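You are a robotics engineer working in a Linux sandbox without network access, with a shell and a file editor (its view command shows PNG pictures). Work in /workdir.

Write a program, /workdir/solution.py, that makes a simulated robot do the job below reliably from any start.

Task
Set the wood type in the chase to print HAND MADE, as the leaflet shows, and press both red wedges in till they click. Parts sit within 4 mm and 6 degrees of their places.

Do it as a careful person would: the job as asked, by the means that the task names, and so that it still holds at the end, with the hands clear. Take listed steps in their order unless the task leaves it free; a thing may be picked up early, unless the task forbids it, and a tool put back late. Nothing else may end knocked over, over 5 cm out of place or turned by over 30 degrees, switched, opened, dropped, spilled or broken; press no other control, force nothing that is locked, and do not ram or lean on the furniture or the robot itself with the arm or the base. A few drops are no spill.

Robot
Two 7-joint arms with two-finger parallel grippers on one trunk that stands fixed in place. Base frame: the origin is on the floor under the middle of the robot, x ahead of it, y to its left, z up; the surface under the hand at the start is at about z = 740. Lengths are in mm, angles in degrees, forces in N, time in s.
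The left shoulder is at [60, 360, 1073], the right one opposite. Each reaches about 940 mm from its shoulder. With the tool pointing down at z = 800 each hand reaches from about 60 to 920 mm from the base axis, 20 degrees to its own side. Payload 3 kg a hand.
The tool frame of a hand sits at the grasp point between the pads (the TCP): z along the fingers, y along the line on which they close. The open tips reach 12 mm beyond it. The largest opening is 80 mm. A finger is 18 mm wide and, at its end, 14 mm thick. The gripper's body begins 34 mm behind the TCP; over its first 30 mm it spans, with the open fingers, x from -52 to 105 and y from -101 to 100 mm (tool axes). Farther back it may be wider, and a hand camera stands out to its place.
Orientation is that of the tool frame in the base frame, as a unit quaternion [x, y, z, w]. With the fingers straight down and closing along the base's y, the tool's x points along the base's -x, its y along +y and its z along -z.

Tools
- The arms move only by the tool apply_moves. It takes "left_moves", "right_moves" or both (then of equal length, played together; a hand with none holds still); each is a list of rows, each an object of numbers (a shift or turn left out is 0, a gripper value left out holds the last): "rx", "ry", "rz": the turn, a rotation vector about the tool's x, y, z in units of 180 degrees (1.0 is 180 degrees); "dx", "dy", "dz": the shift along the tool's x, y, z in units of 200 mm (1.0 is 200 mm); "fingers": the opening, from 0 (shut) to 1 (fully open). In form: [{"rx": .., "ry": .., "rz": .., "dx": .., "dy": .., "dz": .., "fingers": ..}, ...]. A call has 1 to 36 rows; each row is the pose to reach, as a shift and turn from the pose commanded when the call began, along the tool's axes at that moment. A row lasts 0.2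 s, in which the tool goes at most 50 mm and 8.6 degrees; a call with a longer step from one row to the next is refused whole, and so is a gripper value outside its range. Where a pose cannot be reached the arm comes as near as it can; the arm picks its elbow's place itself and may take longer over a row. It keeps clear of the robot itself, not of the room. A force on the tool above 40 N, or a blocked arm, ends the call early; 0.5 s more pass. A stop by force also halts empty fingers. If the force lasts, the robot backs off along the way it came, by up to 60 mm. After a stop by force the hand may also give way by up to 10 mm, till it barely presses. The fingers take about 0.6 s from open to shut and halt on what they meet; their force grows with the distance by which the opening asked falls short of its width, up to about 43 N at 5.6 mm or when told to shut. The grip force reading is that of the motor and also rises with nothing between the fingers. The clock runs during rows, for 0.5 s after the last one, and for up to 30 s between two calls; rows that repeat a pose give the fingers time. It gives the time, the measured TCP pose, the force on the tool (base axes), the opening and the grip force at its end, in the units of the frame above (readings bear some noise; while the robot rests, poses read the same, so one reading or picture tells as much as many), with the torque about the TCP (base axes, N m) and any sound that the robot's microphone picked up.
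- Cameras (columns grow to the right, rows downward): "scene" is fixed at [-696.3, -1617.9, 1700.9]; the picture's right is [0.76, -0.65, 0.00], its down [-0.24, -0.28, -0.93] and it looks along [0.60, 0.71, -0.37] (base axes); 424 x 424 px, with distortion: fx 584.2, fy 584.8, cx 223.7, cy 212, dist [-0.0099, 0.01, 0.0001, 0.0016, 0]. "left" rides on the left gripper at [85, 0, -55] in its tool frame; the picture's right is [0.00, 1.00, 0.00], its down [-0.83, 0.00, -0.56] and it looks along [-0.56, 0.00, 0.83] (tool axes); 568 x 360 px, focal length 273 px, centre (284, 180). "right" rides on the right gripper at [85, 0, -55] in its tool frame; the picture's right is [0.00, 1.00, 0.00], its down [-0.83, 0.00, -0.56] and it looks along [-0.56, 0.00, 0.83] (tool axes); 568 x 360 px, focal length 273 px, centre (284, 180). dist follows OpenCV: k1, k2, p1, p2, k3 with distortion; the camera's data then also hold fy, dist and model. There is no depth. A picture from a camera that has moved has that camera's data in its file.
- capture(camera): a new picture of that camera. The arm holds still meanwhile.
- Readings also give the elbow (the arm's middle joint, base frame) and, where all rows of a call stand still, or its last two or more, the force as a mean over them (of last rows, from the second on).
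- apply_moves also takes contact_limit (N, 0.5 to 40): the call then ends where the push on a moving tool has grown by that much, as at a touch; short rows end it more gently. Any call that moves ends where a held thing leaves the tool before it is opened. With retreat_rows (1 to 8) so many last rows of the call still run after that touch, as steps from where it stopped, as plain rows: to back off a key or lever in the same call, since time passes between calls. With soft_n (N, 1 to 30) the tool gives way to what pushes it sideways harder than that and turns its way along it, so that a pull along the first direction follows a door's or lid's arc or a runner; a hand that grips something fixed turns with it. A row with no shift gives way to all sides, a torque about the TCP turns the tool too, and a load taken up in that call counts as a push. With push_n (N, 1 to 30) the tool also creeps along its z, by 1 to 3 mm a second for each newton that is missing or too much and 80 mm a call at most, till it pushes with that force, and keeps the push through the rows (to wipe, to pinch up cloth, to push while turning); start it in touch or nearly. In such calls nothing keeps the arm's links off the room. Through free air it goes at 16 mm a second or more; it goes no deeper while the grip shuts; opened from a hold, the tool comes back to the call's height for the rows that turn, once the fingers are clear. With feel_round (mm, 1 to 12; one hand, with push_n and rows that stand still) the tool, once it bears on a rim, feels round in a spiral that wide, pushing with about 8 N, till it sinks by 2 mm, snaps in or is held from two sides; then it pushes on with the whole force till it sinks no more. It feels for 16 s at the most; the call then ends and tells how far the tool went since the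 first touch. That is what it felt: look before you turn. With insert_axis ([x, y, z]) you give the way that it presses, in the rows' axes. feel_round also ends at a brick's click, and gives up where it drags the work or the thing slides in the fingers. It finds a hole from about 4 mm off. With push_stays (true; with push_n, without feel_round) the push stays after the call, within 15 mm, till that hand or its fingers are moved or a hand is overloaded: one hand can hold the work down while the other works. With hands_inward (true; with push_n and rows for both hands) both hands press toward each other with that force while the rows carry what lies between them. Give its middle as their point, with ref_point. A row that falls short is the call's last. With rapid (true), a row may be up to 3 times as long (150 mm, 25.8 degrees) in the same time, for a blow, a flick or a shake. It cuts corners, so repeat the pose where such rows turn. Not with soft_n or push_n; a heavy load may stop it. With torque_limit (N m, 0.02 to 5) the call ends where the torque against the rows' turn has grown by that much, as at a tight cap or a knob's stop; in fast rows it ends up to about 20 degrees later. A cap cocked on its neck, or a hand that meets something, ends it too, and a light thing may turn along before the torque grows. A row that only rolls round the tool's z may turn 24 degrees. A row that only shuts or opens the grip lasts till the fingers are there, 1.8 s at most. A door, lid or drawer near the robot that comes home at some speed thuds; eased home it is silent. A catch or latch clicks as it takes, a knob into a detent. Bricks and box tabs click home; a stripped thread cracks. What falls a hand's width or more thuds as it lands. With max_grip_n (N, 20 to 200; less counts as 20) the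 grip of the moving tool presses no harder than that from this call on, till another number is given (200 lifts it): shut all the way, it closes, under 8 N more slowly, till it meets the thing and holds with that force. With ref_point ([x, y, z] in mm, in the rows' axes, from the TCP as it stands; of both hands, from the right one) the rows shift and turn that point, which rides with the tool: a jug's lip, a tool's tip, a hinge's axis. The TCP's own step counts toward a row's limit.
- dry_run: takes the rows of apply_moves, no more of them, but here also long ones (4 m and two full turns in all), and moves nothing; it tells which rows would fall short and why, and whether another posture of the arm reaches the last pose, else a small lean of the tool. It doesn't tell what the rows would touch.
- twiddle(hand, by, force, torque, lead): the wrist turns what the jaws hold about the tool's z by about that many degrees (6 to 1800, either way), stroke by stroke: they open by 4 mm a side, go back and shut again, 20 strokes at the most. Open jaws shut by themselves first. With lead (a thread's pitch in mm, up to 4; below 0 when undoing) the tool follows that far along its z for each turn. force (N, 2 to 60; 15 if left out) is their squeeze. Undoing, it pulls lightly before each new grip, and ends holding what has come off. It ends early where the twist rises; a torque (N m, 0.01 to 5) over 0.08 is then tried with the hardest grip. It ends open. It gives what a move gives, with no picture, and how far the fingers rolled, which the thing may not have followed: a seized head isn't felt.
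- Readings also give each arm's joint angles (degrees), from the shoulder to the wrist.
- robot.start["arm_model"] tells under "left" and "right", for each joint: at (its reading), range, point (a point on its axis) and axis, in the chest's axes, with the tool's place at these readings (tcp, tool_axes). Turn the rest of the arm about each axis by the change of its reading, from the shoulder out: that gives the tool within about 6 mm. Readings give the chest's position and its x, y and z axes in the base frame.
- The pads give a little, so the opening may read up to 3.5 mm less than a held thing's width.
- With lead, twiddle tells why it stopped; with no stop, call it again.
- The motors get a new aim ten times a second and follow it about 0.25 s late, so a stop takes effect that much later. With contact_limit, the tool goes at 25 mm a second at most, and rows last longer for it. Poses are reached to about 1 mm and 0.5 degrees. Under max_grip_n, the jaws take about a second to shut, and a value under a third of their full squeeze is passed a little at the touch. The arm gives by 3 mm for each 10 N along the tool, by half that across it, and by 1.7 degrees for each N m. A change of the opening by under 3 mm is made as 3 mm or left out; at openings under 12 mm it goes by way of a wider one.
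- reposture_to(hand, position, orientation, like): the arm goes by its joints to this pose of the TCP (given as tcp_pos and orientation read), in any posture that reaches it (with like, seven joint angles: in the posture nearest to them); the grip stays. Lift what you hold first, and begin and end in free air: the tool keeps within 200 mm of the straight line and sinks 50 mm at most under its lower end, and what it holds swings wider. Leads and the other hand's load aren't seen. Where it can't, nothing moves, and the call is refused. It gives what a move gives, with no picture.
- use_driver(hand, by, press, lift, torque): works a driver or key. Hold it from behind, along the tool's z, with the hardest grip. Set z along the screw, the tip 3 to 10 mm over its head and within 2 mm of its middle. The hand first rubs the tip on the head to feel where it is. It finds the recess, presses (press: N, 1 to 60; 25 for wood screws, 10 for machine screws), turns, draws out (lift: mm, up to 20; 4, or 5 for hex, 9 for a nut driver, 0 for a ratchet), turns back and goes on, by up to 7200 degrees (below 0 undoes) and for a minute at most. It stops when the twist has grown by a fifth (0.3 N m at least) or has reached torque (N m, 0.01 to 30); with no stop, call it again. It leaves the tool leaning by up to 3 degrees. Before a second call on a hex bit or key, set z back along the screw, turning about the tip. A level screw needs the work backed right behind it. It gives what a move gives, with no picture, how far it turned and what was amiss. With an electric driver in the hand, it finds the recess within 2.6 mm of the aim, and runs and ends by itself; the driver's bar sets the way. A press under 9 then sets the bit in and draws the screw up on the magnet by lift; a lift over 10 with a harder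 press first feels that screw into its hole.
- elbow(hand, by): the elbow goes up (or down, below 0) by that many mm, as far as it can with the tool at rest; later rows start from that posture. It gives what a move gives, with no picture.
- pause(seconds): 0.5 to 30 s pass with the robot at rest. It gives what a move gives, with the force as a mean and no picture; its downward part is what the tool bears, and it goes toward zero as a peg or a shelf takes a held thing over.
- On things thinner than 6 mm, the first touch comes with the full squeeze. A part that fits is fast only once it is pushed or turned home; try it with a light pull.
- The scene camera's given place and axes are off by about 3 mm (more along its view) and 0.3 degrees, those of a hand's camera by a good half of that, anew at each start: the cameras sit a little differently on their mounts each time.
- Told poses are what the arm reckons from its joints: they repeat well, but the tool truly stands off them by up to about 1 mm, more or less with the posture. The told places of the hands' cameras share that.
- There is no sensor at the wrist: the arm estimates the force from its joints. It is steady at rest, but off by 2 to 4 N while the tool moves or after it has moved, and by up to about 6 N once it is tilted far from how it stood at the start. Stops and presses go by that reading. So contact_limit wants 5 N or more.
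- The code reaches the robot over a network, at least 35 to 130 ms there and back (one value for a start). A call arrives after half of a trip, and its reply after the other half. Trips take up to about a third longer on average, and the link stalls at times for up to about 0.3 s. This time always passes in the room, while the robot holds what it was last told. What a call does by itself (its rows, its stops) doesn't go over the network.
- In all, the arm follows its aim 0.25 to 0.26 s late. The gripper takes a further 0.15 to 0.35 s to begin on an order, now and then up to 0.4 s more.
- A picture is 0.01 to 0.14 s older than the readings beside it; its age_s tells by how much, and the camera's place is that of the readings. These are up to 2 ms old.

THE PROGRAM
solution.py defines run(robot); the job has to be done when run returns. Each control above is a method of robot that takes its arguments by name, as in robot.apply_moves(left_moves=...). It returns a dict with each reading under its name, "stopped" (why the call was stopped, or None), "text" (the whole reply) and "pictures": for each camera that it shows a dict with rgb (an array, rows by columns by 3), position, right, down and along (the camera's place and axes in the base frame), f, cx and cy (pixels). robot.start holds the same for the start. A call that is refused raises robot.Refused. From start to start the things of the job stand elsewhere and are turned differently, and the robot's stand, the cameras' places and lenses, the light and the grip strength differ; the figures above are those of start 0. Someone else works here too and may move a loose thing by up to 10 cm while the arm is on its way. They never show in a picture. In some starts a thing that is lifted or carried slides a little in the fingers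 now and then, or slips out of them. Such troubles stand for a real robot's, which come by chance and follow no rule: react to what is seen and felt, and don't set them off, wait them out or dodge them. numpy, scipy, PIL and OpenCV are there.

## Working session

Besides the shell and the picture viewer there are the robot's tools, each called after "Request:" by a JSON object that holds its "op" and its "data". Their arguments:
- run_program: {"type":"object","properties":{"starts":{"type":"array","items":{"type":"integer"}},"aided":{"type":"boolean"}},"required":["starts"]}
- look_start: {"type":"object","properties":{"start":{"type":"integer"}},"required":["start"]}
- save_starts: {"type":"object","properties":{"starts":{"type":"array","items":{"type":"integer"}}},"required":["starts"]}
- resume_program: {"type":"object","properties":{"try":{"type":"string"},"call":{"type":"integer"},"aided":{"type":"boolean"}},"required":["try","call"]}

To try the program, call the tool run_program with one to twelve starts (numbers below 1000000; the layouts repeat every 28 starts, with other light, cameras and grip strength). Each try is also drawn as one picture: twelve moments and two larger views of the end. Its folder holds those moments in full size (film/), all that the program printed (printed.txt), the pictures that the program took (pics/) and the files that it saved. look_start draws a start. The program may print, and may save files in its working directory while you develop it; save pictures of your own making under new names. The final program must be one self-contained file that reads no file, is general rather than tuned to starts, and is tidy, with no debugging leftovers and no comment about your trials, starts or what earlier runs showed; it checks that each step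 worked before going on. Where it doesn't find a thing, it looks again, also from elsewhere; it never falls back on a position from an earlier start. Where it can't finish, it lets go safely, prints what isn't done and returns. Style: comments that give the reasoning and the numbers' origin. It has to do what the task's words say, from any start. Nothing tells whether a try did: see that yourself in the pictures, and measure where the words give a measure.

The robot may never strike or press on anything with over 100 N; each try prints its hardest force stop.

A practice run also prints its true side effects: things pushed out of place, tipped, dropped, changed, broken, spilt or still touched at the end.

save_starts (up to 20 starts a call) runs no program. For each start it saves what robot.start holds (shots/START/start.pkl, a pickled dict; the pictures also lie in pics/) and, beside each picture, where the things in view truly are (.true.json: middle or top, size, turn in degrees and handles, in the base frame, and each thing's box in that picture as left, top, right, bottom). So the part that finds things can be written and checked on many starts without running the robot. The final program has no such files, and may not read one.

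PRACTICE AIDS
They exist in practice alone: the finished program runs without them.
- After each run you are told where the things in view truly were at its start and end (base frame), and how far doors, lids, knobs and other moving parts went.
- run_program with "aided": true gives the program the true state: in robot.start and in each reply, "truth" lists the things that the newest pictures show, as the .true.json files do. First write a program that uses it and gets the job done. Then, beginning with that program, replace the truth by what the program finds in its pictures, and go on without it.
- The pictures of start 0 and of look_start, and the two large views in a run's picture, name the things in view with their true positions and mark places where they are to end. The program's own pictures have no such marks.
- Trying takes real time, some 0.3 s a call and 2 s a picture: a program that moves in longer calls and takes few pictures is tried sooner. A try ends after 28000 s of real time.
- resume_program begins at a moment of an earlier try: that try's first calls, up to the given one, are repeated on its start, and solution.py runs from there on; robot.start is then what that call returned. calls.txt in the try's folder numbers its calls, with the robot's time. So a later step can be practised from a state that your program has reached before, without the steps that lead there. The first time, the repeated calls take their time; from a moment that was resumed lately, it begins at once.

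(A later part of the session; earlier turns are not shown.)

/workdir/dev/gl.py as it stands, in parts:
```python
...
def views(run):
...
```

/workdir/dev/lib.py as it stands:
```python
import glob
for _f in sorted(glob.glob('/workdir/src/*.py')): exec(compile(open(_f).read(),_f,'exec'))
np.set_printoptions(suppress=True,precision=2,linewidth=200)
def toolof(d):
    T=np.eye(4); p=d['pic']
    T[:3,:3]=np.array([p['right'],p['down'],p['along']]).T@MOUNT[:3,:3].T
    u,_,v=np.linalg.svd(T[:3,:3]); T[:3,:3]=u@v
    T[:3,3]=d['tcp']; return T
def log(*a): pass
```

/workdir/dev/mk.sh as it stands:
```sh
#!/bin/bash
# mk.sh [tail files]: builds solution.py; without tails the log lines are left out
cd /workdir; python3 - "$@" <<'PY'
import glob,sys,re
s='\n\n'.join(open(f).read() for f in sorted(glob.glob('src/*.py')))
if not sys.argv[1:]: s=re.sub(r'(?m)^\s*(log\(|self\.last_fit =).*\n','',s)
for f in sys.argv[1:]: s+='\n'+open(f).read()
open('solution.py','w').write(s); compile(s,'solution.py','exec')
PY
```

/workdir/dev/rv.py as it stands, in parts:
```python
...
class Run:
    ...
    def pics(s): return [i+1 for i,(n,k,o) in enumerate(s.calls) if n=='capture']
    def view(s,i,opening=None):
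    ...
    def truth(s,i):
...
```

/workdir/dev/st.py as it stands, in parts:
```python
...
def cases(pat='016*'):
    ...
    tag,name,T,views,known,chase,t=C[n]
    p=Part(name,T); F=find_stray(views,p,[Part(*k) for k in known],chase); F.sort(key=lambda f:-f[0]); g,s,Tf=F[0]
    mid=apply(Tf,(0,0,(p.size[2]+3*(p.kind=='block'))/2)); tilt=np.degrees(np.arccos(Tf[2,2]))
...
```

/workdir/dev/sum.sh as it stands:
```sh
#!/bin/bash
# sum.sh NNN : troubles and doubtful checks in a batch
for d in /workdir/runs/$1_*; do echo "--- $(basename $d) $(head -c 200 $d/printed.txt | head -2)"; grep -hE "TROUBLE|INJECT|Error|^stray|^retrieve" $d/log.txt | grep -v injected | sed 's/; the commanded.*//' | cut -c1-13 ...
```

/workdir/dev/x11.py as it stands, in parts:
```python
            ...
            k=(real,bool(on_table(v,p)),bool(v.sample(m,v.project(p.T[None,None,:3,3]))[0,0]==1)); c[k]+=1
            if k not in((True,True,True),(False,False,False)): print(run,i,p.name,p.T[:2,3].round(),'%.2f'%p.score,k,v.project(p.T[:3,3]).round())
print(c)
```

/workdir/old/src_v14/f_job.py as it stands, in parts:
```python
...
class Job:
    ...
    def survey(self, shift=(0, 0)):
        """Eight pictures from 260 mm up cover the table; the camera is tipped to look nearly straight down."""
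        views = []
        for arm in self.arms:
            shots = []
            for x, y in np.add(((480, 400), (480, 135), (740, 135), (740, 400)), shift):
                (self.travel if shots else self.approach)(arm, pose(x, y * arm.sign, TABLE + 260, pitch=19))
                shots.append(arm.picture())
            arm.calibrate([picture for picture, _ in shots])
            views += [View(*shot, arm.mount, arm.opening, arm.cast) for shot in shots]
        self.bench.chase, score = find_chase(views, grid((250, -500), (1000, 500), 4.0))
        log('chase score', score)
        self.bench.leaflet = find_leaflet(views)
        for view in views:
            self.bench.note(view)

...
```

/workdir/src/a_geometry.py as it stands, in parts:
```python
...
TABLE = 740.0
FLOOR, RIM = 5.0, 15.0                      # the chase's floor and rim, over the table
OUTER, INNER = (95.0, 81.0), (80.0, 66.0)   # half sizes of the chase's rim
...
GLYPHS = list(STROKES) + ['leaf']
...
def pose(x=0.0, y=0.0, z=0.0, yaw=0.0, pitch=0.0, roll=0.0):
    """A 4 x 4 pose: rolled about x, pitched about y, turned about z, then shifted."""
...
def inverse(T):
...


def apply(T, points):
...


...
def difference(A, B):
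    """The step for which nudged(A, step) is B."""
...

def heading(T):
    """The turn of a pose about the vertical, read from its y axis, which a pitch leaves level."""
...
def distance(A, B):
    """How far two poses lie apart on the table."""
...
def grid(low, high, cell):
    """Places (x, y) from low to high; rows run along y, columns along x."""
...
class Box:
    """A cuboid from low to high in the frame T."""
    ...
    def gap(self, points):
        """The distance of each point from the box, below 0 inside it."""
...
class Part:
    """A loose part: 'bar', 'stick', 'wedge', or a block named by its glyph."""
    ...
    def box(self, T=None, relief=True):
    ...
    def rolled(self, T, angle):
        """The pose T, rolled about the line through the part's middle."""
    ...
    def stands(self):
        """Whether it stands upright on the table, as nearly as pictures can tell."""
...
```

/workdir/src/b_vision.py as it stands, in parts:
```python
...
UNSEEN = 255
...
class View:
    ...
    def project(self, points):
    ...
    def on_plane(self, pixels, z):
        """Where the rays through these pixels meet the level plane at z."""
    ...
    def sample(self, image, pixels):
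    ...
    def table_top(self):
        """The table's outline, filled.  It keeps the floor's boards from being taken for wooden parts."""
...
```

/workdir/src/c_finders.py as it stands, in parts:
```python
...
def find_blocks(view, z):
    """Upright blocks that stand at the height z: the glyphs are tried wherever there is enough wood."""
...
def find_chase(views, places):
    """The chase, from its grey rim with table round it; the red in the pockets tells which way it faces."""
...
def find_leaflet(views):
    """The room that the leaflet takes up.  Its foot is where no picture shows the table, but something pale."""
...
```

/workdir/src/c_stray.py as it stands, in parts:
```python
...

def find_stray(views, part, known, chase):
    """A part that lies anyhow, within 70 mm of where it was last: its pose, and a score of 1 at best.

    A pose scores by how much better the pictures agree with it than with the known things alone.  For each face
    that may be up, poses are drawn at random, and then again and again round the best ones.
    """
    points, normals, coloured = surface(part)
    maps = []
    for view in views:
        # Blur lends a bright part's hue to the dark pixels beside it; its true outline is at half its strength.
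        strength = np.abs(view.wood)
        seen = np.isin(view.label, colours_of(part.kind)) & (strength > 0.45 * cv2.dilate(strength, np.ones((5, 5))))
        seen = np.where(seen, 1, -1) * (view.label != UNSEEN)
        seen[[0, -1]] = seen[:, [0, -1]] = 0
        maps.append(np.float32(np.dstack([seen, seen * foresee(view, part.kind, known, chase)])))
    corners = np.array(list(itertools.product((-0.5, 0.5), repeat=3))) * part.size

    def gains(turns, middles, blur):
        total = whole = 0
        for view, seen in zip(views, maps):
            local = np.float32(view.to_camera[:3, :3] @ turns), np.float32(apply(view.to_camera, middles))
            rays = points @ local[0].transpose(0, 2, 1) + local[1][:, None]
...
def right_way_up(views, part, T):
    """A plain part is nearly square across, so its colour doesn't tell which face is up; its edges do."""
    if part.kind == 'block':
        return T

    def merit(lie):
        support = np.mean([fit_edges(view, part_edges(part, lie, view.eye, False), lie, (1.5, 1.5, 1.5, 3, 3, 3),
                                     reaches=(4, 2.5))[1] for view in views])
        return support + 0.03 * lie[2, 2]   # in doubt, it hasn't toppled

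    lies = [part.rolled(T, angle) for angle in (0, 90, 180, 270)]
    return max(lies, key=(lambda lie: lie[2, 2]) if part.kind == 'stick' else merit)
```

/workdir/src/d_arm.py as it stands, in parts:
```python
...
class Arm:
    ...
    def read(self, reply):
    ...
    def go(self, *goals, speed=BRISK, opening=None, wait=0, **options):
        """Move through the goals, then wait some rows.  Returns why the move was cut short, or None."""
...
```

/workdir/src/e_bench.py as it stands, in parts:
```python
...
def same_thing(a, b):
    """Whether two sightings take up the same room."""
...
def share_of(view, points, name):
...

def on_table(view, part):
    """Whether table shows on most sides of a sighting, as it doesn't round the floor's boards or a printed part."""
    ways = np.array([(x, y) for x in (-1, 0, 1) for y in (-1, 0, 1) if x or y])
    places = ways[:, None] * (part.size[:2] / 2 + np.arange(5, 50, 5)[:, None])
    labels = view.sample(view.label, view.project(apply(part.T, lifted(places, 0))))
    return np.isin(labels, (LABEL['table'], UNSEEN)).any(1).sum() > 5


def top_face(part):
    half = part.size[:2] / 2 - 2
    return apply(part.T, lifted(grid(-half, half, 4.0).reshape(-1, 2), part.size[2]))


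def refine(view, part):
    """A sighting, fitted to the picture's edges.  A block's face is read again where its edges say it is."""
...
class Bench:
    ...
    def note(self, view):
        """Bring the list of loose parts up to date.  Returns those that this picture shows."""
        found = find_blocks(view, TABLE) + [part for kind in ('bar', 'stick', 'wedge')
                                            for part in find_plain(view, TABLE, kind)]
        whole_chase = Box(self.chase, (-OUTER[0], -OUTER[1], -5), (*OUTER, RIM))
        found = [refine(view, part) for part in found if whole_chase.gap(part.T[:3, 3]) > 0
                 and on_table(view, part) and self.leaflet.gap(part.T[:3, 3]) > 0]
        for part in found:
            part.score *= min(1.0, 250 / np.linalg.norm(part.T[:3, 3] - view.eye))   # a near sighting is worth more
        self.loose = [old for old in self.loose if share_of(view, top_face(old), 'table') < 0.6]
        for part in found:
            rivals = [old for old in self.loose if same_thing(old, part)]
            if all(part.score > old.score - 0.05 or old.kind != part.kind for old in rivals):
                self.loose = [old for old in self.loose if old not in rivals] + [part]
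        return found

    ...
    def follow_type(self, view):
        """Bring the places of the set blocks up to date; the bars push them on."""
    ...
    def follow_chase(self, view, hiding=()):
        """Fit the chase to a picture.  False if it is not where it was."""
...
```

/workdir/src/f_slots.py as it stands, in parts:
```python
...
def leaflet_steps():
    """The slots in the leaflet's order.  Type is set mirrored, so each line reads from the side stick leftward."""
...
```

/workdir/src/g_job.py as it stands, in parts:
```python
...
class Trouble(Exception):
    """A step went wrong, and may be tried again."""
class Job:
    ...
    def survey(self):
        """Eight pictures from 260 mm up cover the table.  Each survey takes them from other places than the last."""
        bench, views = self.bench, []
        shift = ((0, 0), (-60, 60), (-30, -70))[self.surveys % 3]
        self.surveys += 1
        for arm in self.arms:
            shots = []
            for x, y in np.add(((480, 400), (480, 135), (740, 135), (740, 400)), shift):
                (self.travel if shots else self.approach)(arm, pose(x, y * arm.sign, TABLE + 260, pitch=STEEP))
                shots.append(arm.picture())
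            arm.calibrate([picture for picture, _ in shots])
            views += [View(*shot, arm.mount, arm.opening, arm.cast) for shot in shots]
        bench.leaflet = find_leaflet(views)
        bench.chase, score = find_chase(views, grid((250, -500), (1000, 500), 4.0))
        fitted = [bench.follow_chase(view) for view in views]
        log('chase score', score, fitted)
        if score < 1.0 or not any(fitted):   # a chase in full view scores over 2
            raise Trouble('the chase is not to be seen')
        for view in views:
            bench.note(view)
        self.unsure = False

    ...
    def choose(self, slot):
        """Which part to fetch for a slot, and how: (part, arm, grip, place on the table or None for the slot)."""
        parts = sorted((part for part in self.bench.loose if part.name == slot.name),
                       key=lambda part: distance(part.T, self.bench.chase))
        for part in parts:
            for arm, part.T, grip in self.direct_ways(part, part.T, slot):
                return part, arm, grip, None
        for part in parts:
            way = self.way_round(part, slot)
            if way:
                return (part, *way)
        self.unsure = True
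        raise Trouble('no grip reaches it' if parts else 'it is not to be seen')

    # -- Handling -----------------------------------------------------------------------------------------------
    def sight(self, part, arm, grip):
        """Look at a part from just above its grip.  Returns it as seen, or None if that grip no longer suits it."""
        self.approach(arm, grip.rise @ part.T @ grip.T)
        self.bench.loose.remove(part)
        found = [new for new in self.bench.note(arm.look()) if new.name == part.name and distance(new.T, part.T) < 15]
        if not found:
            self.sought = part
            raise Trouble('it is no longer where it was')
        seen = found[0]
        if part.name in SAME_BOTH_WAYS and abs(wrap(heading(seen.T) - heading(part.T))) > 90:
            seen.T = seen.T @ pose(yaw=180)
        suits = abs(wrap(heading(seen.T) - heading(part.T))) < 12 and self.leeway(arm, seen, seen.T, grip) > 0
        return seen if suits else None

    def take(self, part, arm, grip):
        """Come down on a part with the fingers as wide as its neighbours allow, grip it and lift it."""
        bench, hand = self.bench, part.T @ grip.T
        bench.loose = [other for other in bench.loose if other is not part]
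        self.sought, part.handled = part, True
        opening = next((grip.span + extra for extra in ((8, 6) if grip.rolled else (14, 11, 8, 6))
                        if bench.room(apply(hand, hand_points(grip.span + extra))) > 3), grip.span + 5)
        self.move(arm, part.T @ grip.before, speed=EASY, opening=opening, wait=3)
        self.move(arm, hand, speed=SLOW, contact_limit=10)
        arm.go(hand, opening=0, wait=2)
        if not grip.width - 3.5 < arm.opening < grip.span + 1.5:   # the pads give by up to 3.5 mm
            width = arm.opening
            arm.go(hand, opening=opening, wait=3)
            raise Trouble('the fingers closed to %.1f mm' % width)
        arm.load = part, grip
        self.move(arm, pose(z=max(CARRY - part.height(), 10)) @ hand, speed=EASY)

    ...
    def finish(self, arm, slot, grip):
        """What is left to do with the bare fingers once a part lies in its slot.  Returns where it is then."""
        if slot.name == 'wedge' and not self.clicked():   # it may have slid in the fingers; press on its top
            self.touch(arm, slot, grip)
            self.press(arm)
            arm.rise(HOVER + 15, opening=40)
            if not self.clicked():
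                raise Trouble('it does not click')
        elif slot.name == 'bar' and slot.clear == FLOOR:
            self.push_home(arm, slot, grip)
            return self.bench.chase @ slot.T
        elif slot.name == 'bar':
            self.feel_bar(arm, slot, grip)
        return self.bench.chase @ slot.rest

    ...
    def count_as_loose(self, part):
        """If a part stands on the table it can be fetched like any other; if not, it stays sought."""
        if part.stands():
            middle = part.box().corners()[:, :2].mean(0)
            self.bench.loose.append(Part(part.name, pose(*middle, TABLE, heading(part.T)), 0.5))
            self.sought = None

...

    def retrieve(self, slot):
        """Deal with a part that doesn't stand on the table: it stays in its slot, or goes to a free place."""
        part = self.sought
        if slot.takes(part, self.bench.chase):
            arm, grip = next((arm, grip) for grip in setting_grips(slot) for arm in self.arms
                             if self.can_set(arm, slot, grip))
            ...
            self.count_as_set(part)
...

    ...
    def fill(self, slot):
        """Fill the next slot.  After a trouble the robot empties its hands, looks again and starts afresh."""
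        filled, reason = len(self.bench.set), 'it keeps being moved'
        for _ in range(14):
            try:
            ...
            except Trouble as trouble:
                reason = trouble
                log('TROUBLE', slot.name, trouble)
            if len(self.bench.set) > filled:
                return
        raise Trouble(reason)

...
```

```bash
cd /workdir && grep -h "^seat" runs/01[4-7]*/log.txt | sed 's/.*chase \([0-9.]*\).*/\1/' | sort -n | awk '{a[NR]=$1} END{print NR, a[1],a[2],a[3],a[5],a[10],a[20],a[int(NR/2)]}'; cd dev; sed -i 's/if k not in((True,True,True),(False,False,False)):/if not k[1] and k[2]:/' x11.py; (python3 x11.py 017_start19 015_start12 | awk 'NR%4==1' | head -12 > /tmp/a) & cat > x12.py <<'EOF'
from rv import *
import re,sys
rnd=np.random.default_rng(0); S=leaflet_steps(); good=[]; bad=[]
for run in sys.argv[1:]:
    r=Run(run); L=open(f'/workdir/runs/{run}/log.txt').read().split('\n'); n=0; last=None
    for k,l in enumerate(L):
        if l.startswith('=='):
            while S[n].name!=l.split()[1] and n<14: n+=1
        if l.startswith('hold'):
            i=int(L[k-1].split()[0][1:]); p=Part(l.split()[1],None); ch=[t for t in r.truth(i) if t[0]=='chase']
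            if not ch: continue
            v=r.view(i,p.size[0 if p.kind=='wedge' else 1]); C=pose(*ch[0][1][:2],TABLE,ch[0][2])
            xyz=[float(x) for x in l[l.rindex('[')+1:-1].split()]; p.T=pose(*xyz,ch[0][2]+90*(p.name=='stick'))
            b=Bench(); b.set=[Part(s.name,s.rest if s.name!='bar' else s.T) for s in S[:n]]
            for m in (0,2,2,15,40):
                b.chase=C@pose(*m*rnd.normal(size=2),0,m*rnd.normal()/3); b.follow_chase(v,[p.box()]); 
                level=pose(*b.chase[:2,3],TABLE,heading(b.chase)); e=np.abs(difference(C,b.chase)[[0,1,5]]).max()
                (good if m<5 or e<2 else bad).append((round(b.last_fit[0],2),round(e,1),i,m))
print(sorted(good)[:12]); print(sorted(bad)[-12:],len(bad))
EOF
python3 x12.py 017_start10 017_start19 | sed 's/np.float64//g'; wait; cat /tmp/a
```

```text
245 0.53 0.54 0.55 0.58 0.60 0.64 0.83
[(0.17, (5.1), 31, 2), (0.53, (4.5), 96, 2), (0.56, (0.4), 398, 2), (0.57, (0.3), 398, 2), (0.57, (0.4), 398, 0), (0.58, (0.4), 364, 0), (0.59, (0.7), 697, 2), (0.6, (0.4), 364, 2), (0.6, (0.4), 364, 2), (0.6, (1.1), 506, 2), (0.6, (1.4), 506, 0), (0.61, (1.4), 500, 0)]
[(0.42, (6.2), 96, 15), (0.45, (14.4), 48, 15), (0.49, (13.5), 714, 15), (0.49, (14.2), 697, 15), (0.51, (15.3), 150, 40), (0.51, (17.5), 173, 15), (0.54, (43.5), 484, 40), (0.57, (15.2), 415, 15), (0.61, (22.1), 256, 15), (0.66, (14.1), 150, 15), (0.79, (13.9), 31, 15), (0.83, (13.6), 274, 15)] 64
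017_start19 462 wedge [757. 105.] 0.83 (True, False, True) [386. 173.]
017_start19 485 A [640. 136.] 0.97 (False, False, True) [496. 239.]
017_start19 487 A [703. 114.] 0.94 (False, False, True) [289. 281.]
017_start19 487 N [699. 142.] 0.88 (False, False, True) [316. 290.]
017_start19 489 A [704. 115.] 0.94 (False, False, True) [288. 259.]
017_start19 636 E [637. 189.] 0.89 (False, False, True) [460. 205.]
017_start19 638 E [636. 190.] 0.88 (False, False, True) [490. 199.]
017_start19 640 D [695. 167.] 0.92 (False, False, True) [338. 261.]
017_start19 640 M [647. 102.] 0.87 (False, False, True) [254. 250.]
017_start19 642 D [640. 158.] 0.94 (False, False, True) [301. 217.]
017_start19 642 leaf [653.  74.] 0.90 (False, False, True) [242. 250.]
Counter({(True, True, True): 264, (False, True, True): 102, (False, False, True): 43, (False, False, False): 10, (False, True, False): 5, (True, False, True): 1})
```

```bash
cd /workdir && python3 - <<'EOF'
def sub(fn, a, b, n=1):
    s=open(fn).read(); assert s.count(a)>=1, (fn,a); open(fn,'w').write(s.replace(a,b,n))
def between(fn,a,b,new):
    s=open(fn).read(); i=s.index(a); j=s.index(b,i) if b else len(s); open(fn,'w').write(s[:i]+new+s[j:])
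f='src/e_bench.py'
between(f,'def on_table','def top_face','')
between(f,"        whole_chase = Box(","        for part in found:\n            part.score",'''        whole_chase, table = Box(self.chase, (-OUTER[0], -OUTER[1], -5), (*OUTER, RIM)), view.table_top()
        found = [refine(view, part) for part in found if view.sample(table, view.project(part.T[None, None, :3, 3])) == 1
                 and min(whole_chase.gap(part.T[:3, 3]), self.leaflet.gap(part.T[:3, 3])) > 0]
''')
sub(f,"        self.loose = [old for old in self.loose if share_of(view, top_face(old), 'table') < 0.6]\n",
"""        self.loose = [old for old in self.loose
                      if share_of(view, top_face(old), 'table') < 0.6 and whole_chase.gap(old.T[:3, 3]) > 0]
""")
open(f,'a').write('''
    def refit_chase(self, views):
        """Fit the chase to those pictures that show its middle, to the most central one last."""
        off = [np.abs(view.project(self.chase[:3, 3]) / view.centre - 1).max() for view in views]
        return any([self.follow_chase(views[i]) for i in np.argsort(off)[::-1] if off[i] < 0.85])
''')
f='src/g_job.py'
between(f,"        fitted = [bench.follow_chase","            raise Trouble('the chase is not to be seen')",'''        log('chase score', score)
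        if score < 1.0 or not bench.refit_chase(views):   # a chase in full view scores over 2
''')
sub(f,"        self.sought, part.handled = part, True\n","        self.sought = part\n")
sub(f,"        arm.go(hand, opening=0, wait=2)\n","        arm.go(hand, opening=0, wait=2)\n        part.handled |= arm.opening > 3\n")
between(f,"        for view in views:\n            bench.follow_chase(view)\n            bench.follow_type","    def retrieve",'''        bench.refit_chase(views)
        for view in views:
            bench.follow_type(view)
            bench.note(view)
        new = [seen for seen in bench.loose if seen.name == part.name
               and not any(same_thing(seen, twin) for twin in twins)]
        log('seek', [(p.name, p.T[:2, 3].round().tolist()) for p in new])
        score = 0.0
        if part.handled or not new:
            # A toppled part may be taken for an upright one, so the new sightings have to be borne out.
            others = [other for other in bench.loose if other not in new]
            known = others + [Part(other.name, bench.chase @ other.T) for other in bench.set]
            part.T, score = find_stray(views, part, known, bench.chase, bench.leaflet)
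            log('stray', part.name, '%.2f' % score, apply(part.T, (0, 0, 10)), part.T[2, :3])
        if score > 0.25:   # a part that lies on its like, and so is hardest to see, scores over 0.3
            bench.loose = others
            self.count_as_loose(part)
        else:
            self.sought, self.unsure = None, not new

''')
sub(f,'''        filled, reason = len(self.bench.set), 'it keeps being moved'
''','''        filled, troubles = len(self.bench.set), []
''')
sub(f,'''                reason = trouble
''','''                troubles.append(trouble)
                self.unsure |= len(troubles) % 3 == 0   # the chase may not be where it is thought to be
''')
sub(f,"        raise Trouble(reason)","        raise Trouble(troubles[-1] if troubles else 'it does not stay where it is put')")
f='src/c_stray.py'
sub(f,'def find_stray(views, part, known, chase):','def find_stray(views, part, known, chase, leaflet):')
sub(f,'''        seen = np.where(seen, 1, -1) * (view.label != UNSEEN)
''','''        # Neither the leaflet's pictures nor the floor count; a part may stand out over the table's outline a little.
        pixels = grid((0, 0), np.array(seen.shape[::-1]) - 1, 1)
        counts = cv2.dilate(view.table_top(), np.ones((15, 15))) & (leaflet.gap(view.on_plane(pixels, TABLE + 20)) > 0)
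        seen = np.where(seen, 1, -1) * counts * (view.label != UNSEEN)
''')
sub(f,"return support + 0.03 * lie[2, 2]   # in doubt, it hasn't toppled","return support + 0.03 * lie[2, :3] @ part.T[2, :3]   # in doubt, it lies as it did when it left the hand")
sub(f,"    return max(lies, key=(lambda lie: lie[2, 2]) if part.kind == 'stick' else merit)",
"""    if part.kind != 'wedge':   # a bar is the same upside down, and the stick is too nearly square to tell at all
        lies = sorted(lies, key=lambda lie: -lie[2, 2])[:1 if part.kind == 'stick' else 2]
    return max(lies, key=merit)""")
EOF
grep -nE "^(==|seek|TROUBLE)" runs/017_start0/log.txt | head -12 | cut -c1-100; cd dev; python3 - <<'EOF'
from rv import *
r=Run('017_start0')
print([(i,t[1][:2].tolist()) for i in r.pics()[:26] for t in r.truth(i) if t[0]=='N'][::3])
for i in r.pics()[:8]: print(i,[(p.name,p.T[:2,3].round().tolist(),round(p.score,2)) for p in find_blocks(r.view(i),TABLE) if abs(p.T[:2,3]-(658,213)).max()<20],end=' ')
EOF
```

```text
23:== stick right [ 631.67 -208.7 ] cost 18 None
43:== H left [372.5  276.65] cost 15 None
64:== A left [420.69 -33.31] cost 15 None
79:TROUBLE A injected
92:seek []
116:seek [('A', [460.0, -31.0])]
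118:== A left [459.91 -31.26] cost 15 None
138:TROUBLE N it is not to be seen
160:== N left [659.41 211.77] cost 15 None
176:TROUBLE N injected
188:seek []
204:== N left [730.02 -29.73] cost 15 None
[(4, [658.0, 213.0]), (10, [658.0, 213.0]), (19, [658.0, 213.0]), (31, [658.0, 213.0]), (48, [658.0, 213.0]), (73, [658.0, 213.0]), (79, [658.0, 213.0]), (98, [658.0, 213.0]), (110, [658.0, 213.0])]
4 [] 6 [('N', [659.0, 212.0], 0.83)] 8 [('N', [659.0, 212.0], 0.87)] 10 [('N', [658.0, 212.0], 0.89)] 15 [] 17 [] 19 [] 21 [] 
```

```bash
cd /workdir/dev; cat > x13.py <<'EOF'
from rv import *
import sys
r=Run(sys.argv[1]); b=Bench(); P=r.pics(); V=[r.view(i) for i in P[:8]]
b.leaflet=find_leaflet(V); b.chase,_=find_chase(V,grid((250,-500),(1000,500),4.0)); print(b.refit_chase(V),b.chase[:3,3])
for i in P:
    v=r.view(i)
    if i>int(sys.argv[2]) or r.arms[r.calls[i-1][1]['camera']].opening<79: continue
    old=list(b.loose); b.note(v)
    for o in old:
        if not any(p.name==o.name and distance(p.T,o.T)<10 for p in b.loose): print(i,'lost',o.name,o.T[:2,3].round(),'%.2f'%o.score,'table %.2f'%share_of(v,top_face(o),'table'),v.project(o.T[:3,3]).round(),'dist %.0f'%np.linalg.norm(v.eye-o.T[:3,3]),[(p.name,round(p.score,2)) for p in b.loose if same_thing(p,o)])
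EOF
python3 x13.py 017_start0 115 | sed 's/np.float64//g'
```

```text
True [587.73 -18.43 740.65]
73 lost stick [ 632. -209.] 0.88 table 1.00 [169. 169.] dist 288 []
73 lost A [420. -35.] 0.89 table 1.00 [467.  79.] dist 279 []
98 lost H [372. 277.] 0.87 table 1.00 [522. 254.] dist 348 []
100 lost T [626. 164.] 0.70 table 0.07 [267. 307.] dist 419 [('bar', (0.31))]
100 lost N [659. 212.] 0.64 table 0.01 [279. 329.] dist 466 [('bar', (0.31))]
```

```bash
cd /workdir && python3 - <<'EOF'
def sub(fn, a, b, n=1):
    s=open(fn).read(); assert s.count(a)>=1, (fn,a); open(fn,'w').write(s.replace(a,b,n))
sub('src/e_bench.py',"if all(part.score > old.score - 0.05 or old.kind != part.kind for old in rivals):","if part.score > 0.75 or all(part.score > old.score - 0.05 for old in rivals):")
sub('dev/st.py',"F=find_stray(views,p,[Part(*k) for k in known],chase); F.sort(key=lambda f:-f[0]); g,s,Tf=F[0]","Tf,s=find_stray(views,p,[Part(*k) for k in known],chase,Box(pose(2000),(0,0,0),(1,1,1))); F=[]")
EOF
sed -n '/def note/,/return found/p' src/e_bench.py; dev/mk.sh dev/rec.py dev/t3.py; cd dev; (python3 st.py 0 2 4 6 10 12 14 18 20 22 | cut -c1-110 >/tmp/a) & python3 st.py 1 3 5 9 11 13 15 17 19 21 23 | cut -c1-110; wait; cat /tmp/a
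```

```text
    def note(self, view):
        """Bring the list of loose parts up to date.  Returns those that this picture shows."""
        found = find_blocks(view, TABLE) + [part for kind in ('bar', 'stick', 'wedge')
                                            for part in find_plain(view, TABLE, kind)]
        whole_chase, table = Box(self.chase, (-OUTER[0], -OUTER[1], -5), (*OUTER, RIM)), view.table_top()
        found = [refine(view, part) for part in found if view.sample(table, view.project(part.T[None, None, :3, 3])) == 1
                 and min(whole_chase.gap(part.T[:3, 3]), self.leaflet.gap(part.T[:3, 3])) > 0]
        for part in found:
            part.score *= min(1.0, 250 / np.linalg.norm(part.T[:3, 3] - view.eye))   # a near sighting is worth more
        self.loose = [old for old in self.loose
                      if share_of(view, top_face(old), 'table') < 0.6 and whole_chase.gap(old.T[:3, 3]) > 0]
        for part in found:
            rivals = [old for old in self.loose if same_thing(old, part)]
            if part.score > 0.75 or all(part.score > old.score - 0.05 for old in rivals):
                self.loose = [old for old in self.loose if old not in rivals] + [part]
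        return found
1 _start11 wedge 0.87 err [0.4 1.  0.6] z750 tilt 0/180 yaw -1 
3 start100 wedge 0.93 err [ 0.5 -0.5 -1.3] z772 tilt 32/32 yaw 9 
5 start111 E 0.94 err [ 1.1 -0.4  0. ] z757 tilt 175/180 yaw 2 
9 start116 A 0.71 err [ 1.  -0.2 -0.5] z761 tilt 26/27 yaw -7 
11 _start31 wedge 0.89 err [ 0.6  1.1 -0.1] z762 tilt 25/26 yaw -2 
13 _start51 D 0.53 err [ 1.7 -0.2 -0.9] z767 tilt 0/0 yaw 0 
15 _start53 E 0.32 err [ 0.7 -1.3 -1. ] z779 tilt 19/13 yaw 2 
17 _start55 wedge 0.60 err [ 2.1 -0.6  1.7] z755 tilt 8/0 yaw -0 
19 _start91 E 0.97 err [-0.7 -0.  -0.1] z752 tilt 175/180 yaw -0 
21 _start94 A 0.64 err [-0.2  0.3 -0.1] z758 tilt 21/23 yaw 0 
23 _start96 D 0.61 err [ 0.4 -0.5 -1.2] z767 tilt 4/0 yaw -0 
0 _start10 bar 0.71 err [0.5 0.5 0.2] z771 tilt 20/19 yaw -2 
2 _start12 wedge 0.85 err [0.2 0.3 0.7] z749 tilt 94/90 yaw -4 
4 start110 bar 0.74 err [ 1.  -1.  -0.8] z776 tilt 1/3 yaw -1 
6 start112 wedge 0.85 err [1.3 0.4 1.9] z779 tilt 5/0 yaw 1 
10 _start30 bar 0.89 err [1.1 1.  0.5] z749 tilt 2/0 yaw -0 
12 _start32 wedge 0.86 err [ 0.3 -0.   0.1] z749 tilt 90/90 yaw 83 
14 _start52 wedge 0.83 err [ 1.5 -0.6  1.5] z765 tilt 7/0 yaw 0 
18 _start90 bar 0.91 err [0.8 0.6 0.8] z764 tilt 1/0 yaw 0 
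20 _start92 wedge 0.83 err [-0.4 -0.4  0.4] z776 tilt 10/4 yaw -1 
22 _start95 wedge 0.89 err [-0.3  0.3  1.4] z760 tilt 91/90 yaw 31 
```

```bash
cd /workdir && python3 - <<'EOF'
def sub(fn, a, b, n=1):
    s=open(fn).read(); assert s.count(a)>=1, (fn,a); open(fn,'w').write(s.replace(a,b,n))
sub('src/g_job.py',"""                raise Trouble('it does not click')""","""                self.sought.T = self.sought.rolled(self.sought.T, 180)   # if it ever fell, it may be upside down
                raise Trouble('it does not click')""")
EOF
dev/mk.sh dev/rec.py dev/t3.py
```

```text
(no output)
```

Request:
{"op": "run_program", "data": {"starts": [7,8,13,18], "aided": true}}

```text
start 7: the program ran to its end; ended at 1015 s after 642 calls; force stops 0; side effects: none; picture: runs/018_start7/film.png
truly, at the start (base frame, mm): iron chase middle [720.0, 12.0, 747.0], turned 46.0 degrees; letter a block middle [521.0, -8.0, 752.0], turned -113.0 degrees; letter n block middle [470.0, -79.0, 752.0], turned 66.0 degrees; letter d block middle [588.0, -152.0, 752.0], turned -94.0 degrees; leaf block middle [595.0, 189.0, 752.0], turned -91.0 degrees; leaf block middle [861.0, -326.0, 752.0], turned -45.0 degrees; letter m block middle [606.0, -413.0, 752.0], turned 173.0 degrees; letter a block middle [777.0, 221.0, 752.0], turned -10.0 degrees; letter d block middle [684.0, -173.0, 752.0], turned -18.0 degrees; spacing bar middle [609.0, 301.0, 749.0], turned -61.0 degrees; spacing bar middle [839.0, 345.0, 749.0], turned -54.0 degrees; side stick middle [803.0, -238.0, 749.0], turned 176.0 degrees; locking wedge middle [535.0, -60.0, 750.0], turned -179.0 degrees; locking wedge middle [744.0, -286.0, 750.0], turned -49.0 degrees; letter t block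 middle [675.0, 165.0, 752.0], turned -88.0 degrees; letter l block middle [595.0, -301.0, 752.0], turned -93.0 degrees
truly, at the end (base frame, mm): iron chase middle [719.0, 12.0, 747.0], turned 47.0 degrees; letter h block middle [722.0, 76.0, 757.0], turned -133.0 degrees; letter a block middle [728.0, -28.0, 757.0], turned 17.0 degrees; letter n block middle [683.0, 36.0, 757.0], turned -133.0 degrees; letter d block middle [588.0, -152.0, 752.0], turned -94.0 degrees; leaf block middle [644.0, -4.0, 757.0], turned 47.0 degrees; leaf block middle [861.0, -326.0, 752.0], turned -45.0 degrees; letter m block middle [606.0, -413.0, 752.0], turned 173.0 degrees; letter a block middle [702.0, 56.0, 757.0], turned 47.0 degrees; letter d block middle [663.0, 16.0, 757.0], turned 47.0 degrees; spacing bar middle [610.0, 308.0, 749.0], turned -62.0 degrees; spacing bar middle [839.0, 345.0, 749.0], turned -54.0 degrees; side stick middle [768.0, 64.0, 754.0], turned 137.0 degrees; locking wedge middle [535.0, -60.0, 750.0], turned -179.0 degrees; locking wedge middle [744.0, -286.0, 750.0], turned -49.0 degrees
Not done: bar, leaf, M, A, D, E, bar, wedge, wedge (bar: it does not go down into its place).

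start 8: the program ran to its end; ended at 923 s after 433 calls; force stops 0; side effects: none; picture: runs/018_start8/film.png
truly, at the start (base frame, mm): iron chase middle [633.0, -50.0, 747.0], turned -90.0 degrees; letter h block middle [802.0, 99.0, 752.0], turned 73.0 degrees; letter a block middle [769.0, -89.0, 752.0], turned 88.0 degrees; letter n block middle [605.0, 112.0, 752.0], turned -50.0 degrees; letter d block middle [834.0, -446.0, 752.0], turned -34.0 degrees; leaf block middle [835.0, 164.0, 752.0], turned -113.0 degrees; leaf block middle [891.0, -306.0, 752.0], turned -169.0 degrees; letter m block middle [616.0, -419.0, 752.0], turned -28.0 degrees; letter a block middle [515.0, 279.0, 752.0], turned -127.0 degrees; letter d block middle [839.0, 2.0, 752.0], turned 76.0 degrees; letter e block middle [766.0, 40.0, 752.0], turned -177.0 degrees; spacing bar middle [672.0, 228.0, 749.0], turned 21.0 degrees; spacing bar middle [763.0, 381.0, 749.0], turned -46.0 degrees; side stick middle [556.0, -249.0, 749.0], turned 142.0 degrees; locking wedge middle [655.0, -209.0, 750.0], turned 157.0 degrees; locking wedge middle [806.0, -198.0, 750.0], turned 109.0 degrees
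truly, at the end (base frame, mm): iron chase middle [633.0, -50.0, 747.0], turned -90.0 degrees; letter h block middle [675.0, -98.0, 757.0], turned 90.0 degrees; letter a block middle [769.0, -89.0, 752.0], turned 88.0 degrees; letter n block middle [625.0, -26.0, 757.0], turned 16.0 degrees; letter d block middle [834.0, -446.0, 752.0], turned -34.0 degrees; leaf block middle [835.0, 164.0, 752.0], turned -113.0 degrees; leaf block middle [891.0, -306.0, 752.0], turned -169.0 degrees; letter m block middle [616.0, -419.0, 752.0], turned -28.0 degrees; letter a block middle [677.0, -70.0, 757.0], turned -90.0 degrees; letter d block middle [839.0, 2.0, 752.0], turned 76.0 degrees; letter e block middle [766.0, 40.0, 752.0], turned -177.0 degrees; spacing bar middle [672.0, 228.0, 749.0], turned 21.0 degrees; spacing bar middle [763.0, 381.0, 749.0], turned -46.0 degrees; side stick middle [633.0, -121.0, 754.0], turned 180.0 degrees; locking wedge middle [655.0, -209.0, 750.0], turned 157.0 degrees; locking wedge middle [806.0, -198.0, 750.0], turned 109.0 degrees
Not done: N, D, leaf, bar, leaf, M, A, D, E, bar, wedge, wedge (N: it is no longer where it was).

start 13: the program ran to its end; ended at 1076 s after 572 calls; force stops 0; side effects: none; picture: runs/018_start13/film.png
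truly, at the start (base frame, mm): iron chase middle [636.0, -21.0, 747.0], turned -95.0 degrees; letter h block middle [833.0, 130.0, 752.0], turned 8.0 degrees; letter a block middle [522.0, -264.0, 752.0], turned -136.0 degrees; letter n block middle [500.0, 126.0, 752.0], turned -56.0 degrees; letter d block middle [657.0, -324.0, 752.0], turned -160.0 degrees; leaf block middle [609.0, 183.0, 752.0], turned -38.0 degrees; leaf block middle [503.0, -69.0, 752.0], turned -26.0 degrees; letter m block middle [595.0, -264.0, 752.0], turned 54.0 degrees; letter a block middle [806.0, 2.0, 752.0], turned 16.0 degrees; letter d block middle [433.0, -278.0, 752.0], turned 54.0 degrees; letter e block middle [719.0, 216.0, 752.0], turned 156.0 degrees; spacing bar middle [494.0, 325.0, 749.0], turned -23.0 degrees; spacing bar middle [869.0, 210.0, 749.0], turned 172.0 degrees; side stick middle [799.0, -340.0, 749.0], turned -73.0 degrees; locking wedge middle [743.0, -206.0, 750.0], turned -58.0 degrees; locking wedge middle [802.0, -154.0, 750.0], turned 29.0 degrees
truly, at the end (base frame, mm): iron chase middle [636.0, -22.0, 747.0], turned -95.0 degrees; letter h block middle [678.0, -73.0, 757.0], turned -95.0 degrees; letter a block middle [627.0, -13.0, 757.0], turned -95.0 degrees; letter n block middle [683.0, -17.0, 757.0], turned -95.0 degrees; letter d block middle [685.0, 11.0, 757.0], turned -95.0 degrees; leaf block middle [623.0, -68.0, 757.0], turned -95.0 degrees; leaf block middle [688.0, 39.0, 757.0], turned -95.0 degrees; letter m block middle [625.0, -40.0, 757.0], turned -95.0 degrees; letter a block middle [681.0, -45.0, 757.0], turned -95.0 degrees; letter d block middle [629.0, 15.0, 757.0], turned -95.0 degrees; letter e block middle [632.0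, 43.0, 757.0], turned -95.0 degrees; spacing bar middle [598.0, -10.0, 754.0], turned -95.0 degrees; spacing bar middle [655.0, -15.0, 754.0], turned -95.0 degrees; side stick middle [631.0, -93.0, 754.0], turned -5.0 degrees; locking wedge middle [577.0, -48.0, 756.0], turned -94.0 degrees; locking wedge middle [584.0, 32.0, 756.0], turned -94.0 degrees
Both wedges have clicked. All is in place.

start 18: the program ran to its end; ended at 929 s after 515 calls; force stops 0; side effects: none; picture: runs/018_start18/film.png
truly, at the start (base frame, mm): iron chase middle [692.0, 48.0, 747.0], turned -89.0 degrees; letter h block middle [617.0, 224.0, 752.0], turned -74.0 degrees; letter a block middle [832.0, -135.0, 752.0], turned -20.0 degrees; letter n block middle [945.0, 345.0, 752.0], turned -67.0 degrees; letter d block middle [711.0, -333.0, 752.0], turned -139.0 degrees; leaf block middle [651.0, 294.0, 752.0], turned -123.0 degrees; leaf block middle [823.0, 156.0, 752.0], turned -78.0 degrees; letter m block middle [712.0, -133.0, 752.0], turned -57.0 degrees; letter a block middle [528.0, 352.0, 752.0], turned -164.0 degrees; letter d block middle [639.0, -110.0, 752.0], turned -75.0 degrees; letter e block middle [455.0, 64.0, 752.0], turned -29.0 degrees; spacing bar middle [474.0, 260.0, 749.0], turned -18.0 degrees; spacing bar middle [817.0, 256.0, 749.0], turned -58.0 degrees; side stick middle [857.0, 21.0, 749.0], turned -126.0 degrees; locking wedge middle [561.0, -218.0, 750.0], turned 52.0 degrees; locking wedge middle [770.0, -203.0, 750.0], turned 158.0 degrees
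truly, at the end (base frame, mm): iron chase middle [692.0, 47.0, 747.0], turned -89.0 degrees; letter h block middle [739.0, 0.0, 757.0], turned -89.0 degrees; letter a block middle [739.0, 28.0, 757.0], turned -89.0 degrees; letter n block middle [738.0, 56.0, 757.0], turned -89.0 degrees; letter d block middle [737.0, 84.0, 757.0], turned -89.0 degrees; leaf block middle [683.0, -1.0, 757.0], turned -89.0 degrees; leaf block middle [737.0, 112.0, 757.0], turned -89.0 degrees; letter m block middle [682.0, 27.0, 757.0], turned -89.0 degrees; letter a block middle [682.0, 55.0, 757.0], turned -89.0 degrees; letter d block middle [681.0, 83.0, 757.0], turned -89.0 degrees; letter e block middle [681.0, 111.0, 757.0], turned -89.0 degrees; spacing bar middle [654.0, 55.0, 754.0], turned 91.0 degrees; spacing bar middle [710.0, 56.0, 754.0], turned -89.0 degrees; side stick middle [694.0, -24.0, 754.0], turned -179.0 degrees; locking wedge middle [636.0, 15.0, 756.0], turned 91.0 degrees; locking wedge middle [635.0, 95.0, 756.0], turned -89.0 degrees
Both wedges have clicked. All is in place.
```

```bash
cd /workdir && dev/sum.sh 018 60 | grep -v "^retrieve" | cut -c1-110 | awk '/^---/{n=0} {n++; if(n<=16) print}'
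```

```text
--- 018_start13 Both wedges have clicked. All is in place.
INJECT A 0 0
stray A 0.56 [681.51  38.32 755.32] [0.02 0.01 1.  ]
INJECT leaf 0 0
stray leaf 0.99 [774.37 -17.91 752.76] [ 0.06 -0.1  -0.99]
stray leaf 0.98 [ 670.3  -178.57  753.18] [-0.14  0.07 -0.99]
stray leaf 0.92 [ 664.95 -203.47  762.71] [-0.   -1.   -0.05]
stray leaf 0.69 [ 672.2  -210.69  750.13] [-0.  0.  1.]
INJECT bar 0 30
stray bar 0.92 [575.43  84.16 763.96] [-0.18  0.07  0.98]
INJECT M -30 0
stray M 0.43 [624.15  12.55 754.92] [-0.03 -0.03  1.  ]
INJECT wedge 0 30
stray wedge 0.86 [538.03  21.56 750.32] [ 0.01  0.99 -0.12]
stray wedge 0.91 [491.39  29.85 750.25] [ 0.04 -1.   -0.02]
stray wedge 0.87 [486.88  30.32 752.03] [0.   0.07 1.  ]
--- 018_start18 Both wedges have clicked. All is in place.
INJECT A 55 0
stray A 0.61 [720.39 102.89 754.66] [0.03 0.03 1.  ]
INJECT D 40 30
stray D 0.52 [587.27 -43.48 750.3 ] [0.01 0.01 1.  ]
INJECT A 0 0
stray A 0.83 [584.57  11.56 755.28] [-1.    0.02 -0.1 ]
stray A 0.63 [550.1   27.08 750.28] [-0.01  0.    1.  ]
INJECT bar 0 -30
stray bar 0.51 [729.83  50.13 774.36] [ 0.05 -0.12  0.99]
INJECT wedge -30 0
stray wedge 0.89 [568.97  74.46 750.76] [-0.06  1.    0.01]
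stray wedge 0.87 [549.26  91.67 752.04] [ 0.01 -0.08  1.  ]
--- 018_start7 Not done: bar, leaf, M, A, D, E, bar, wedge, wedge (bar: it does not go down into its place).
INJECT A 0 0
stray A 0.57 [729.09 -14.85 754.53] [0.01 0.01 1.  ]
INJECT D 0 30
stray D 0.67 [767.01 120.79 757.97] [-0.01 -0.44  0.9 ]
INJECT leaf 0 0
stray leaf 0.68 [594.6  194.07 750.12] [ 0.01 -0.    1.  ]
TROUBLE bar it does not go down into its place
--- 018_start8 Not done: N, D, leaf, bar, leaf, M, A, D, E, bar, wedge, wedge (N: it is no longer where it was
TROUBLE stick stopped in row 2 (right hand): the held thing left the tool
stray stick 0.81 [ 557.25 -248.61  750.3 ] [ 0.   -0.03  1.  ]
INJECT H 40 0
stray H 0.88 [679.16 -85.03 764.55] [ 0.   -1.   -0.03]
stray H 0.54 [ 729.84 -208.54  750.21] [-0.01 -0.    1.  ]
INJECT N 0 0
stray N 0.47 [625.75 -25.88 754.11] [-0.  0.  1.]
TROUBLE N it is no longer where it was
stray N 0.46 [625.79 -25.96 754.17] [-0.01 -0.01  1.  ]
TROUBLE N it is no longer where it was
stray N 0.46 [625.71 -26.14 754.17] [-0.01  0.01  1.  ]
TROUBLE N it is no longer where it was
stray N 0.47 [625.81 -26.12 754.31] [-0.01  0.02  1.  ]
TROUBLE N it is no longer where it was
stray N 0.47 [625.85 -25.9  753.58] [-0.01 -0.03  1.  ]
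```

```bash
cd /workdir && python3 - <<'EOF'
def sub(fn, a, b, n=1):
    s=open(fn).read(); assert s.count(a)>=1, (fn,a); open(fn,'w').write(s.replace(a,b,n))
def between(fn,a,b,new):
    s=open(fn).read(); i=s.index(a); j=s.index(b,i) if b else len(s); open(fn,'w').write(s[:i]+new+s[j:])
f='src/e_bench.py'
between(f,"        whole_chase, table = Box(","        for part in found:\n            part.score",'''        table = view.table_top()
        found = [refine(view, part) for part in found
                 if view.sample(table, view.project(part.T[None, None, :3, 3])) == 1 and self.in_the_open(part)]
''')
sub(f,"""        self.loose = [old for old in self.loose
                      if share_of(view, top_face(old), 'table') < 0.6 and whole_chase.gap(old.T[:3, 3]) > 0]
""","""        self.loose = [old for old in self.loose if share_of(view, top_face(old), 'table') < 0.6 and self.in_the_open(old)]
""")
sub(f,'''    def note(self, view):''','''    def in_the_open(self, part):
        """Whether a part's middle is neither in the chase nor behind the leaflet's face."""
        whole_chase = Box(self.chase, (-OUTER[0], -OUTER[1], -10), (*OUTER, RIM))
        return min(box.gap(part.T[:3, 3]) for box in (whole_chase, self.leaflet)) > 0

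    def note(self, view):''')
f='src/g_job.py'
sub(f,"        if part.stands():\n","        if part.stands() and self.bench.in_the_open(part):\n")
sub(f,'''        self.unsure = True
        raise Trouble('no grip reaches it' if parts else 'it is not to be seen')
''','''        if parts:
            self.unsure = True
        else:   # it may have fallen into the chase unnoticed
            self.sought = Part(slot.name, self.bench.chase)
        raise Trouble('no grip reaches it' if parts else 'it is not to be seen')
''')
sub(f,'''        else:
            self.sought, self.unsure = None, not new
''','''            return
        self.sought, self.unsure = None, not new
        if not new:
            raise Trouble('it is not to be seen')
''')
EOF
cd dev; cat > x14.py <<'EOF'
from st import *
C=cases()
for n in map(int,sys.argv[1:]):
    tag,name,T,views,known,chase,t=C[n]; L=Box(pose(2000),(0,0,0),(1,1,1)); K=[Part(*k) for k in known]
    p=Part(name,T); Tf,s=find_stray(views,p,K,chase,L); out=[]
    if name in GLYPHS and Tf[2,2]<0.8: continue
    for other in ('A','bar','wedge'):
        q=Part(other,T); T2,s2=find_stray(views,q,K+[Part(name,Tf)],chase,L); out.append('%s %.2f'%(other,s2)+str(apply(inverse(chase),T2[:3,3]).round()))
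    print(n,name,'%.2f'%s,*out)
EOF
(python3 x14.py 0 10 18 20 21 > /tmp/a) & python3 x14.py 1 3 4 11 13; wait; cat /tmp/a
```

```text
1 wedge 0.87 A 0.00[19. 11. 14.] bar 0.09[-14.  23.  18.] wedge -0.00[154.  72.  21.]
3 wedge 0.93 A 0.06[14. 10. 28.] bar 0.03[-8. 16.  7.] wedge 0.05[-71.   9.  32.]
4 bar 0.74 A 0.30[-14.  44.  29.] bar 0.14[30. -9. 28.] wedge -0.19[-37. -53.  16.]
11 wedge 0.89 A 0.09[19. 13. 25.] bar 0.08[-5. 15.  4.] wedge 0.03[-43.  87.  14.]
13 D 0.53 A 0.02[16. 12. 16.] bar 0.02[-11.  16.  13.] wedge -0.34[-44. -66.  17.]
0 bar 0.71 A 0.27[-30.  44.  29.] bar 0.13[-57.  75.  25.] wedge -0.16[-58. -46.  28.]
10 bar 0.89 A 0.08[-4. 13. 34.] bar 0.08[-6. 13.  4.] wedge -0.39[29. 32. 42.]
18 bar 0.91 A 0.04[-45.  10.  30.] bar 0.00[-86. -68.  16.] wedge -0.29[-60. -57.  14.]
20 wedge 0.83 A 0.34[151. -45.  20.] bar 0.05[-10.  19.   6.] wedge 0.02[53. -4. 27.]
21 A 0.64 A 0.04[14. 14. 31.] bar 0.07[-8. 26. 16.] wedge 0.12[52. -5. 25.]
```

```bash
cd /workdir && dev/mk.sh dev/rec.py dev/t3.py
```

```text
(no output)
```

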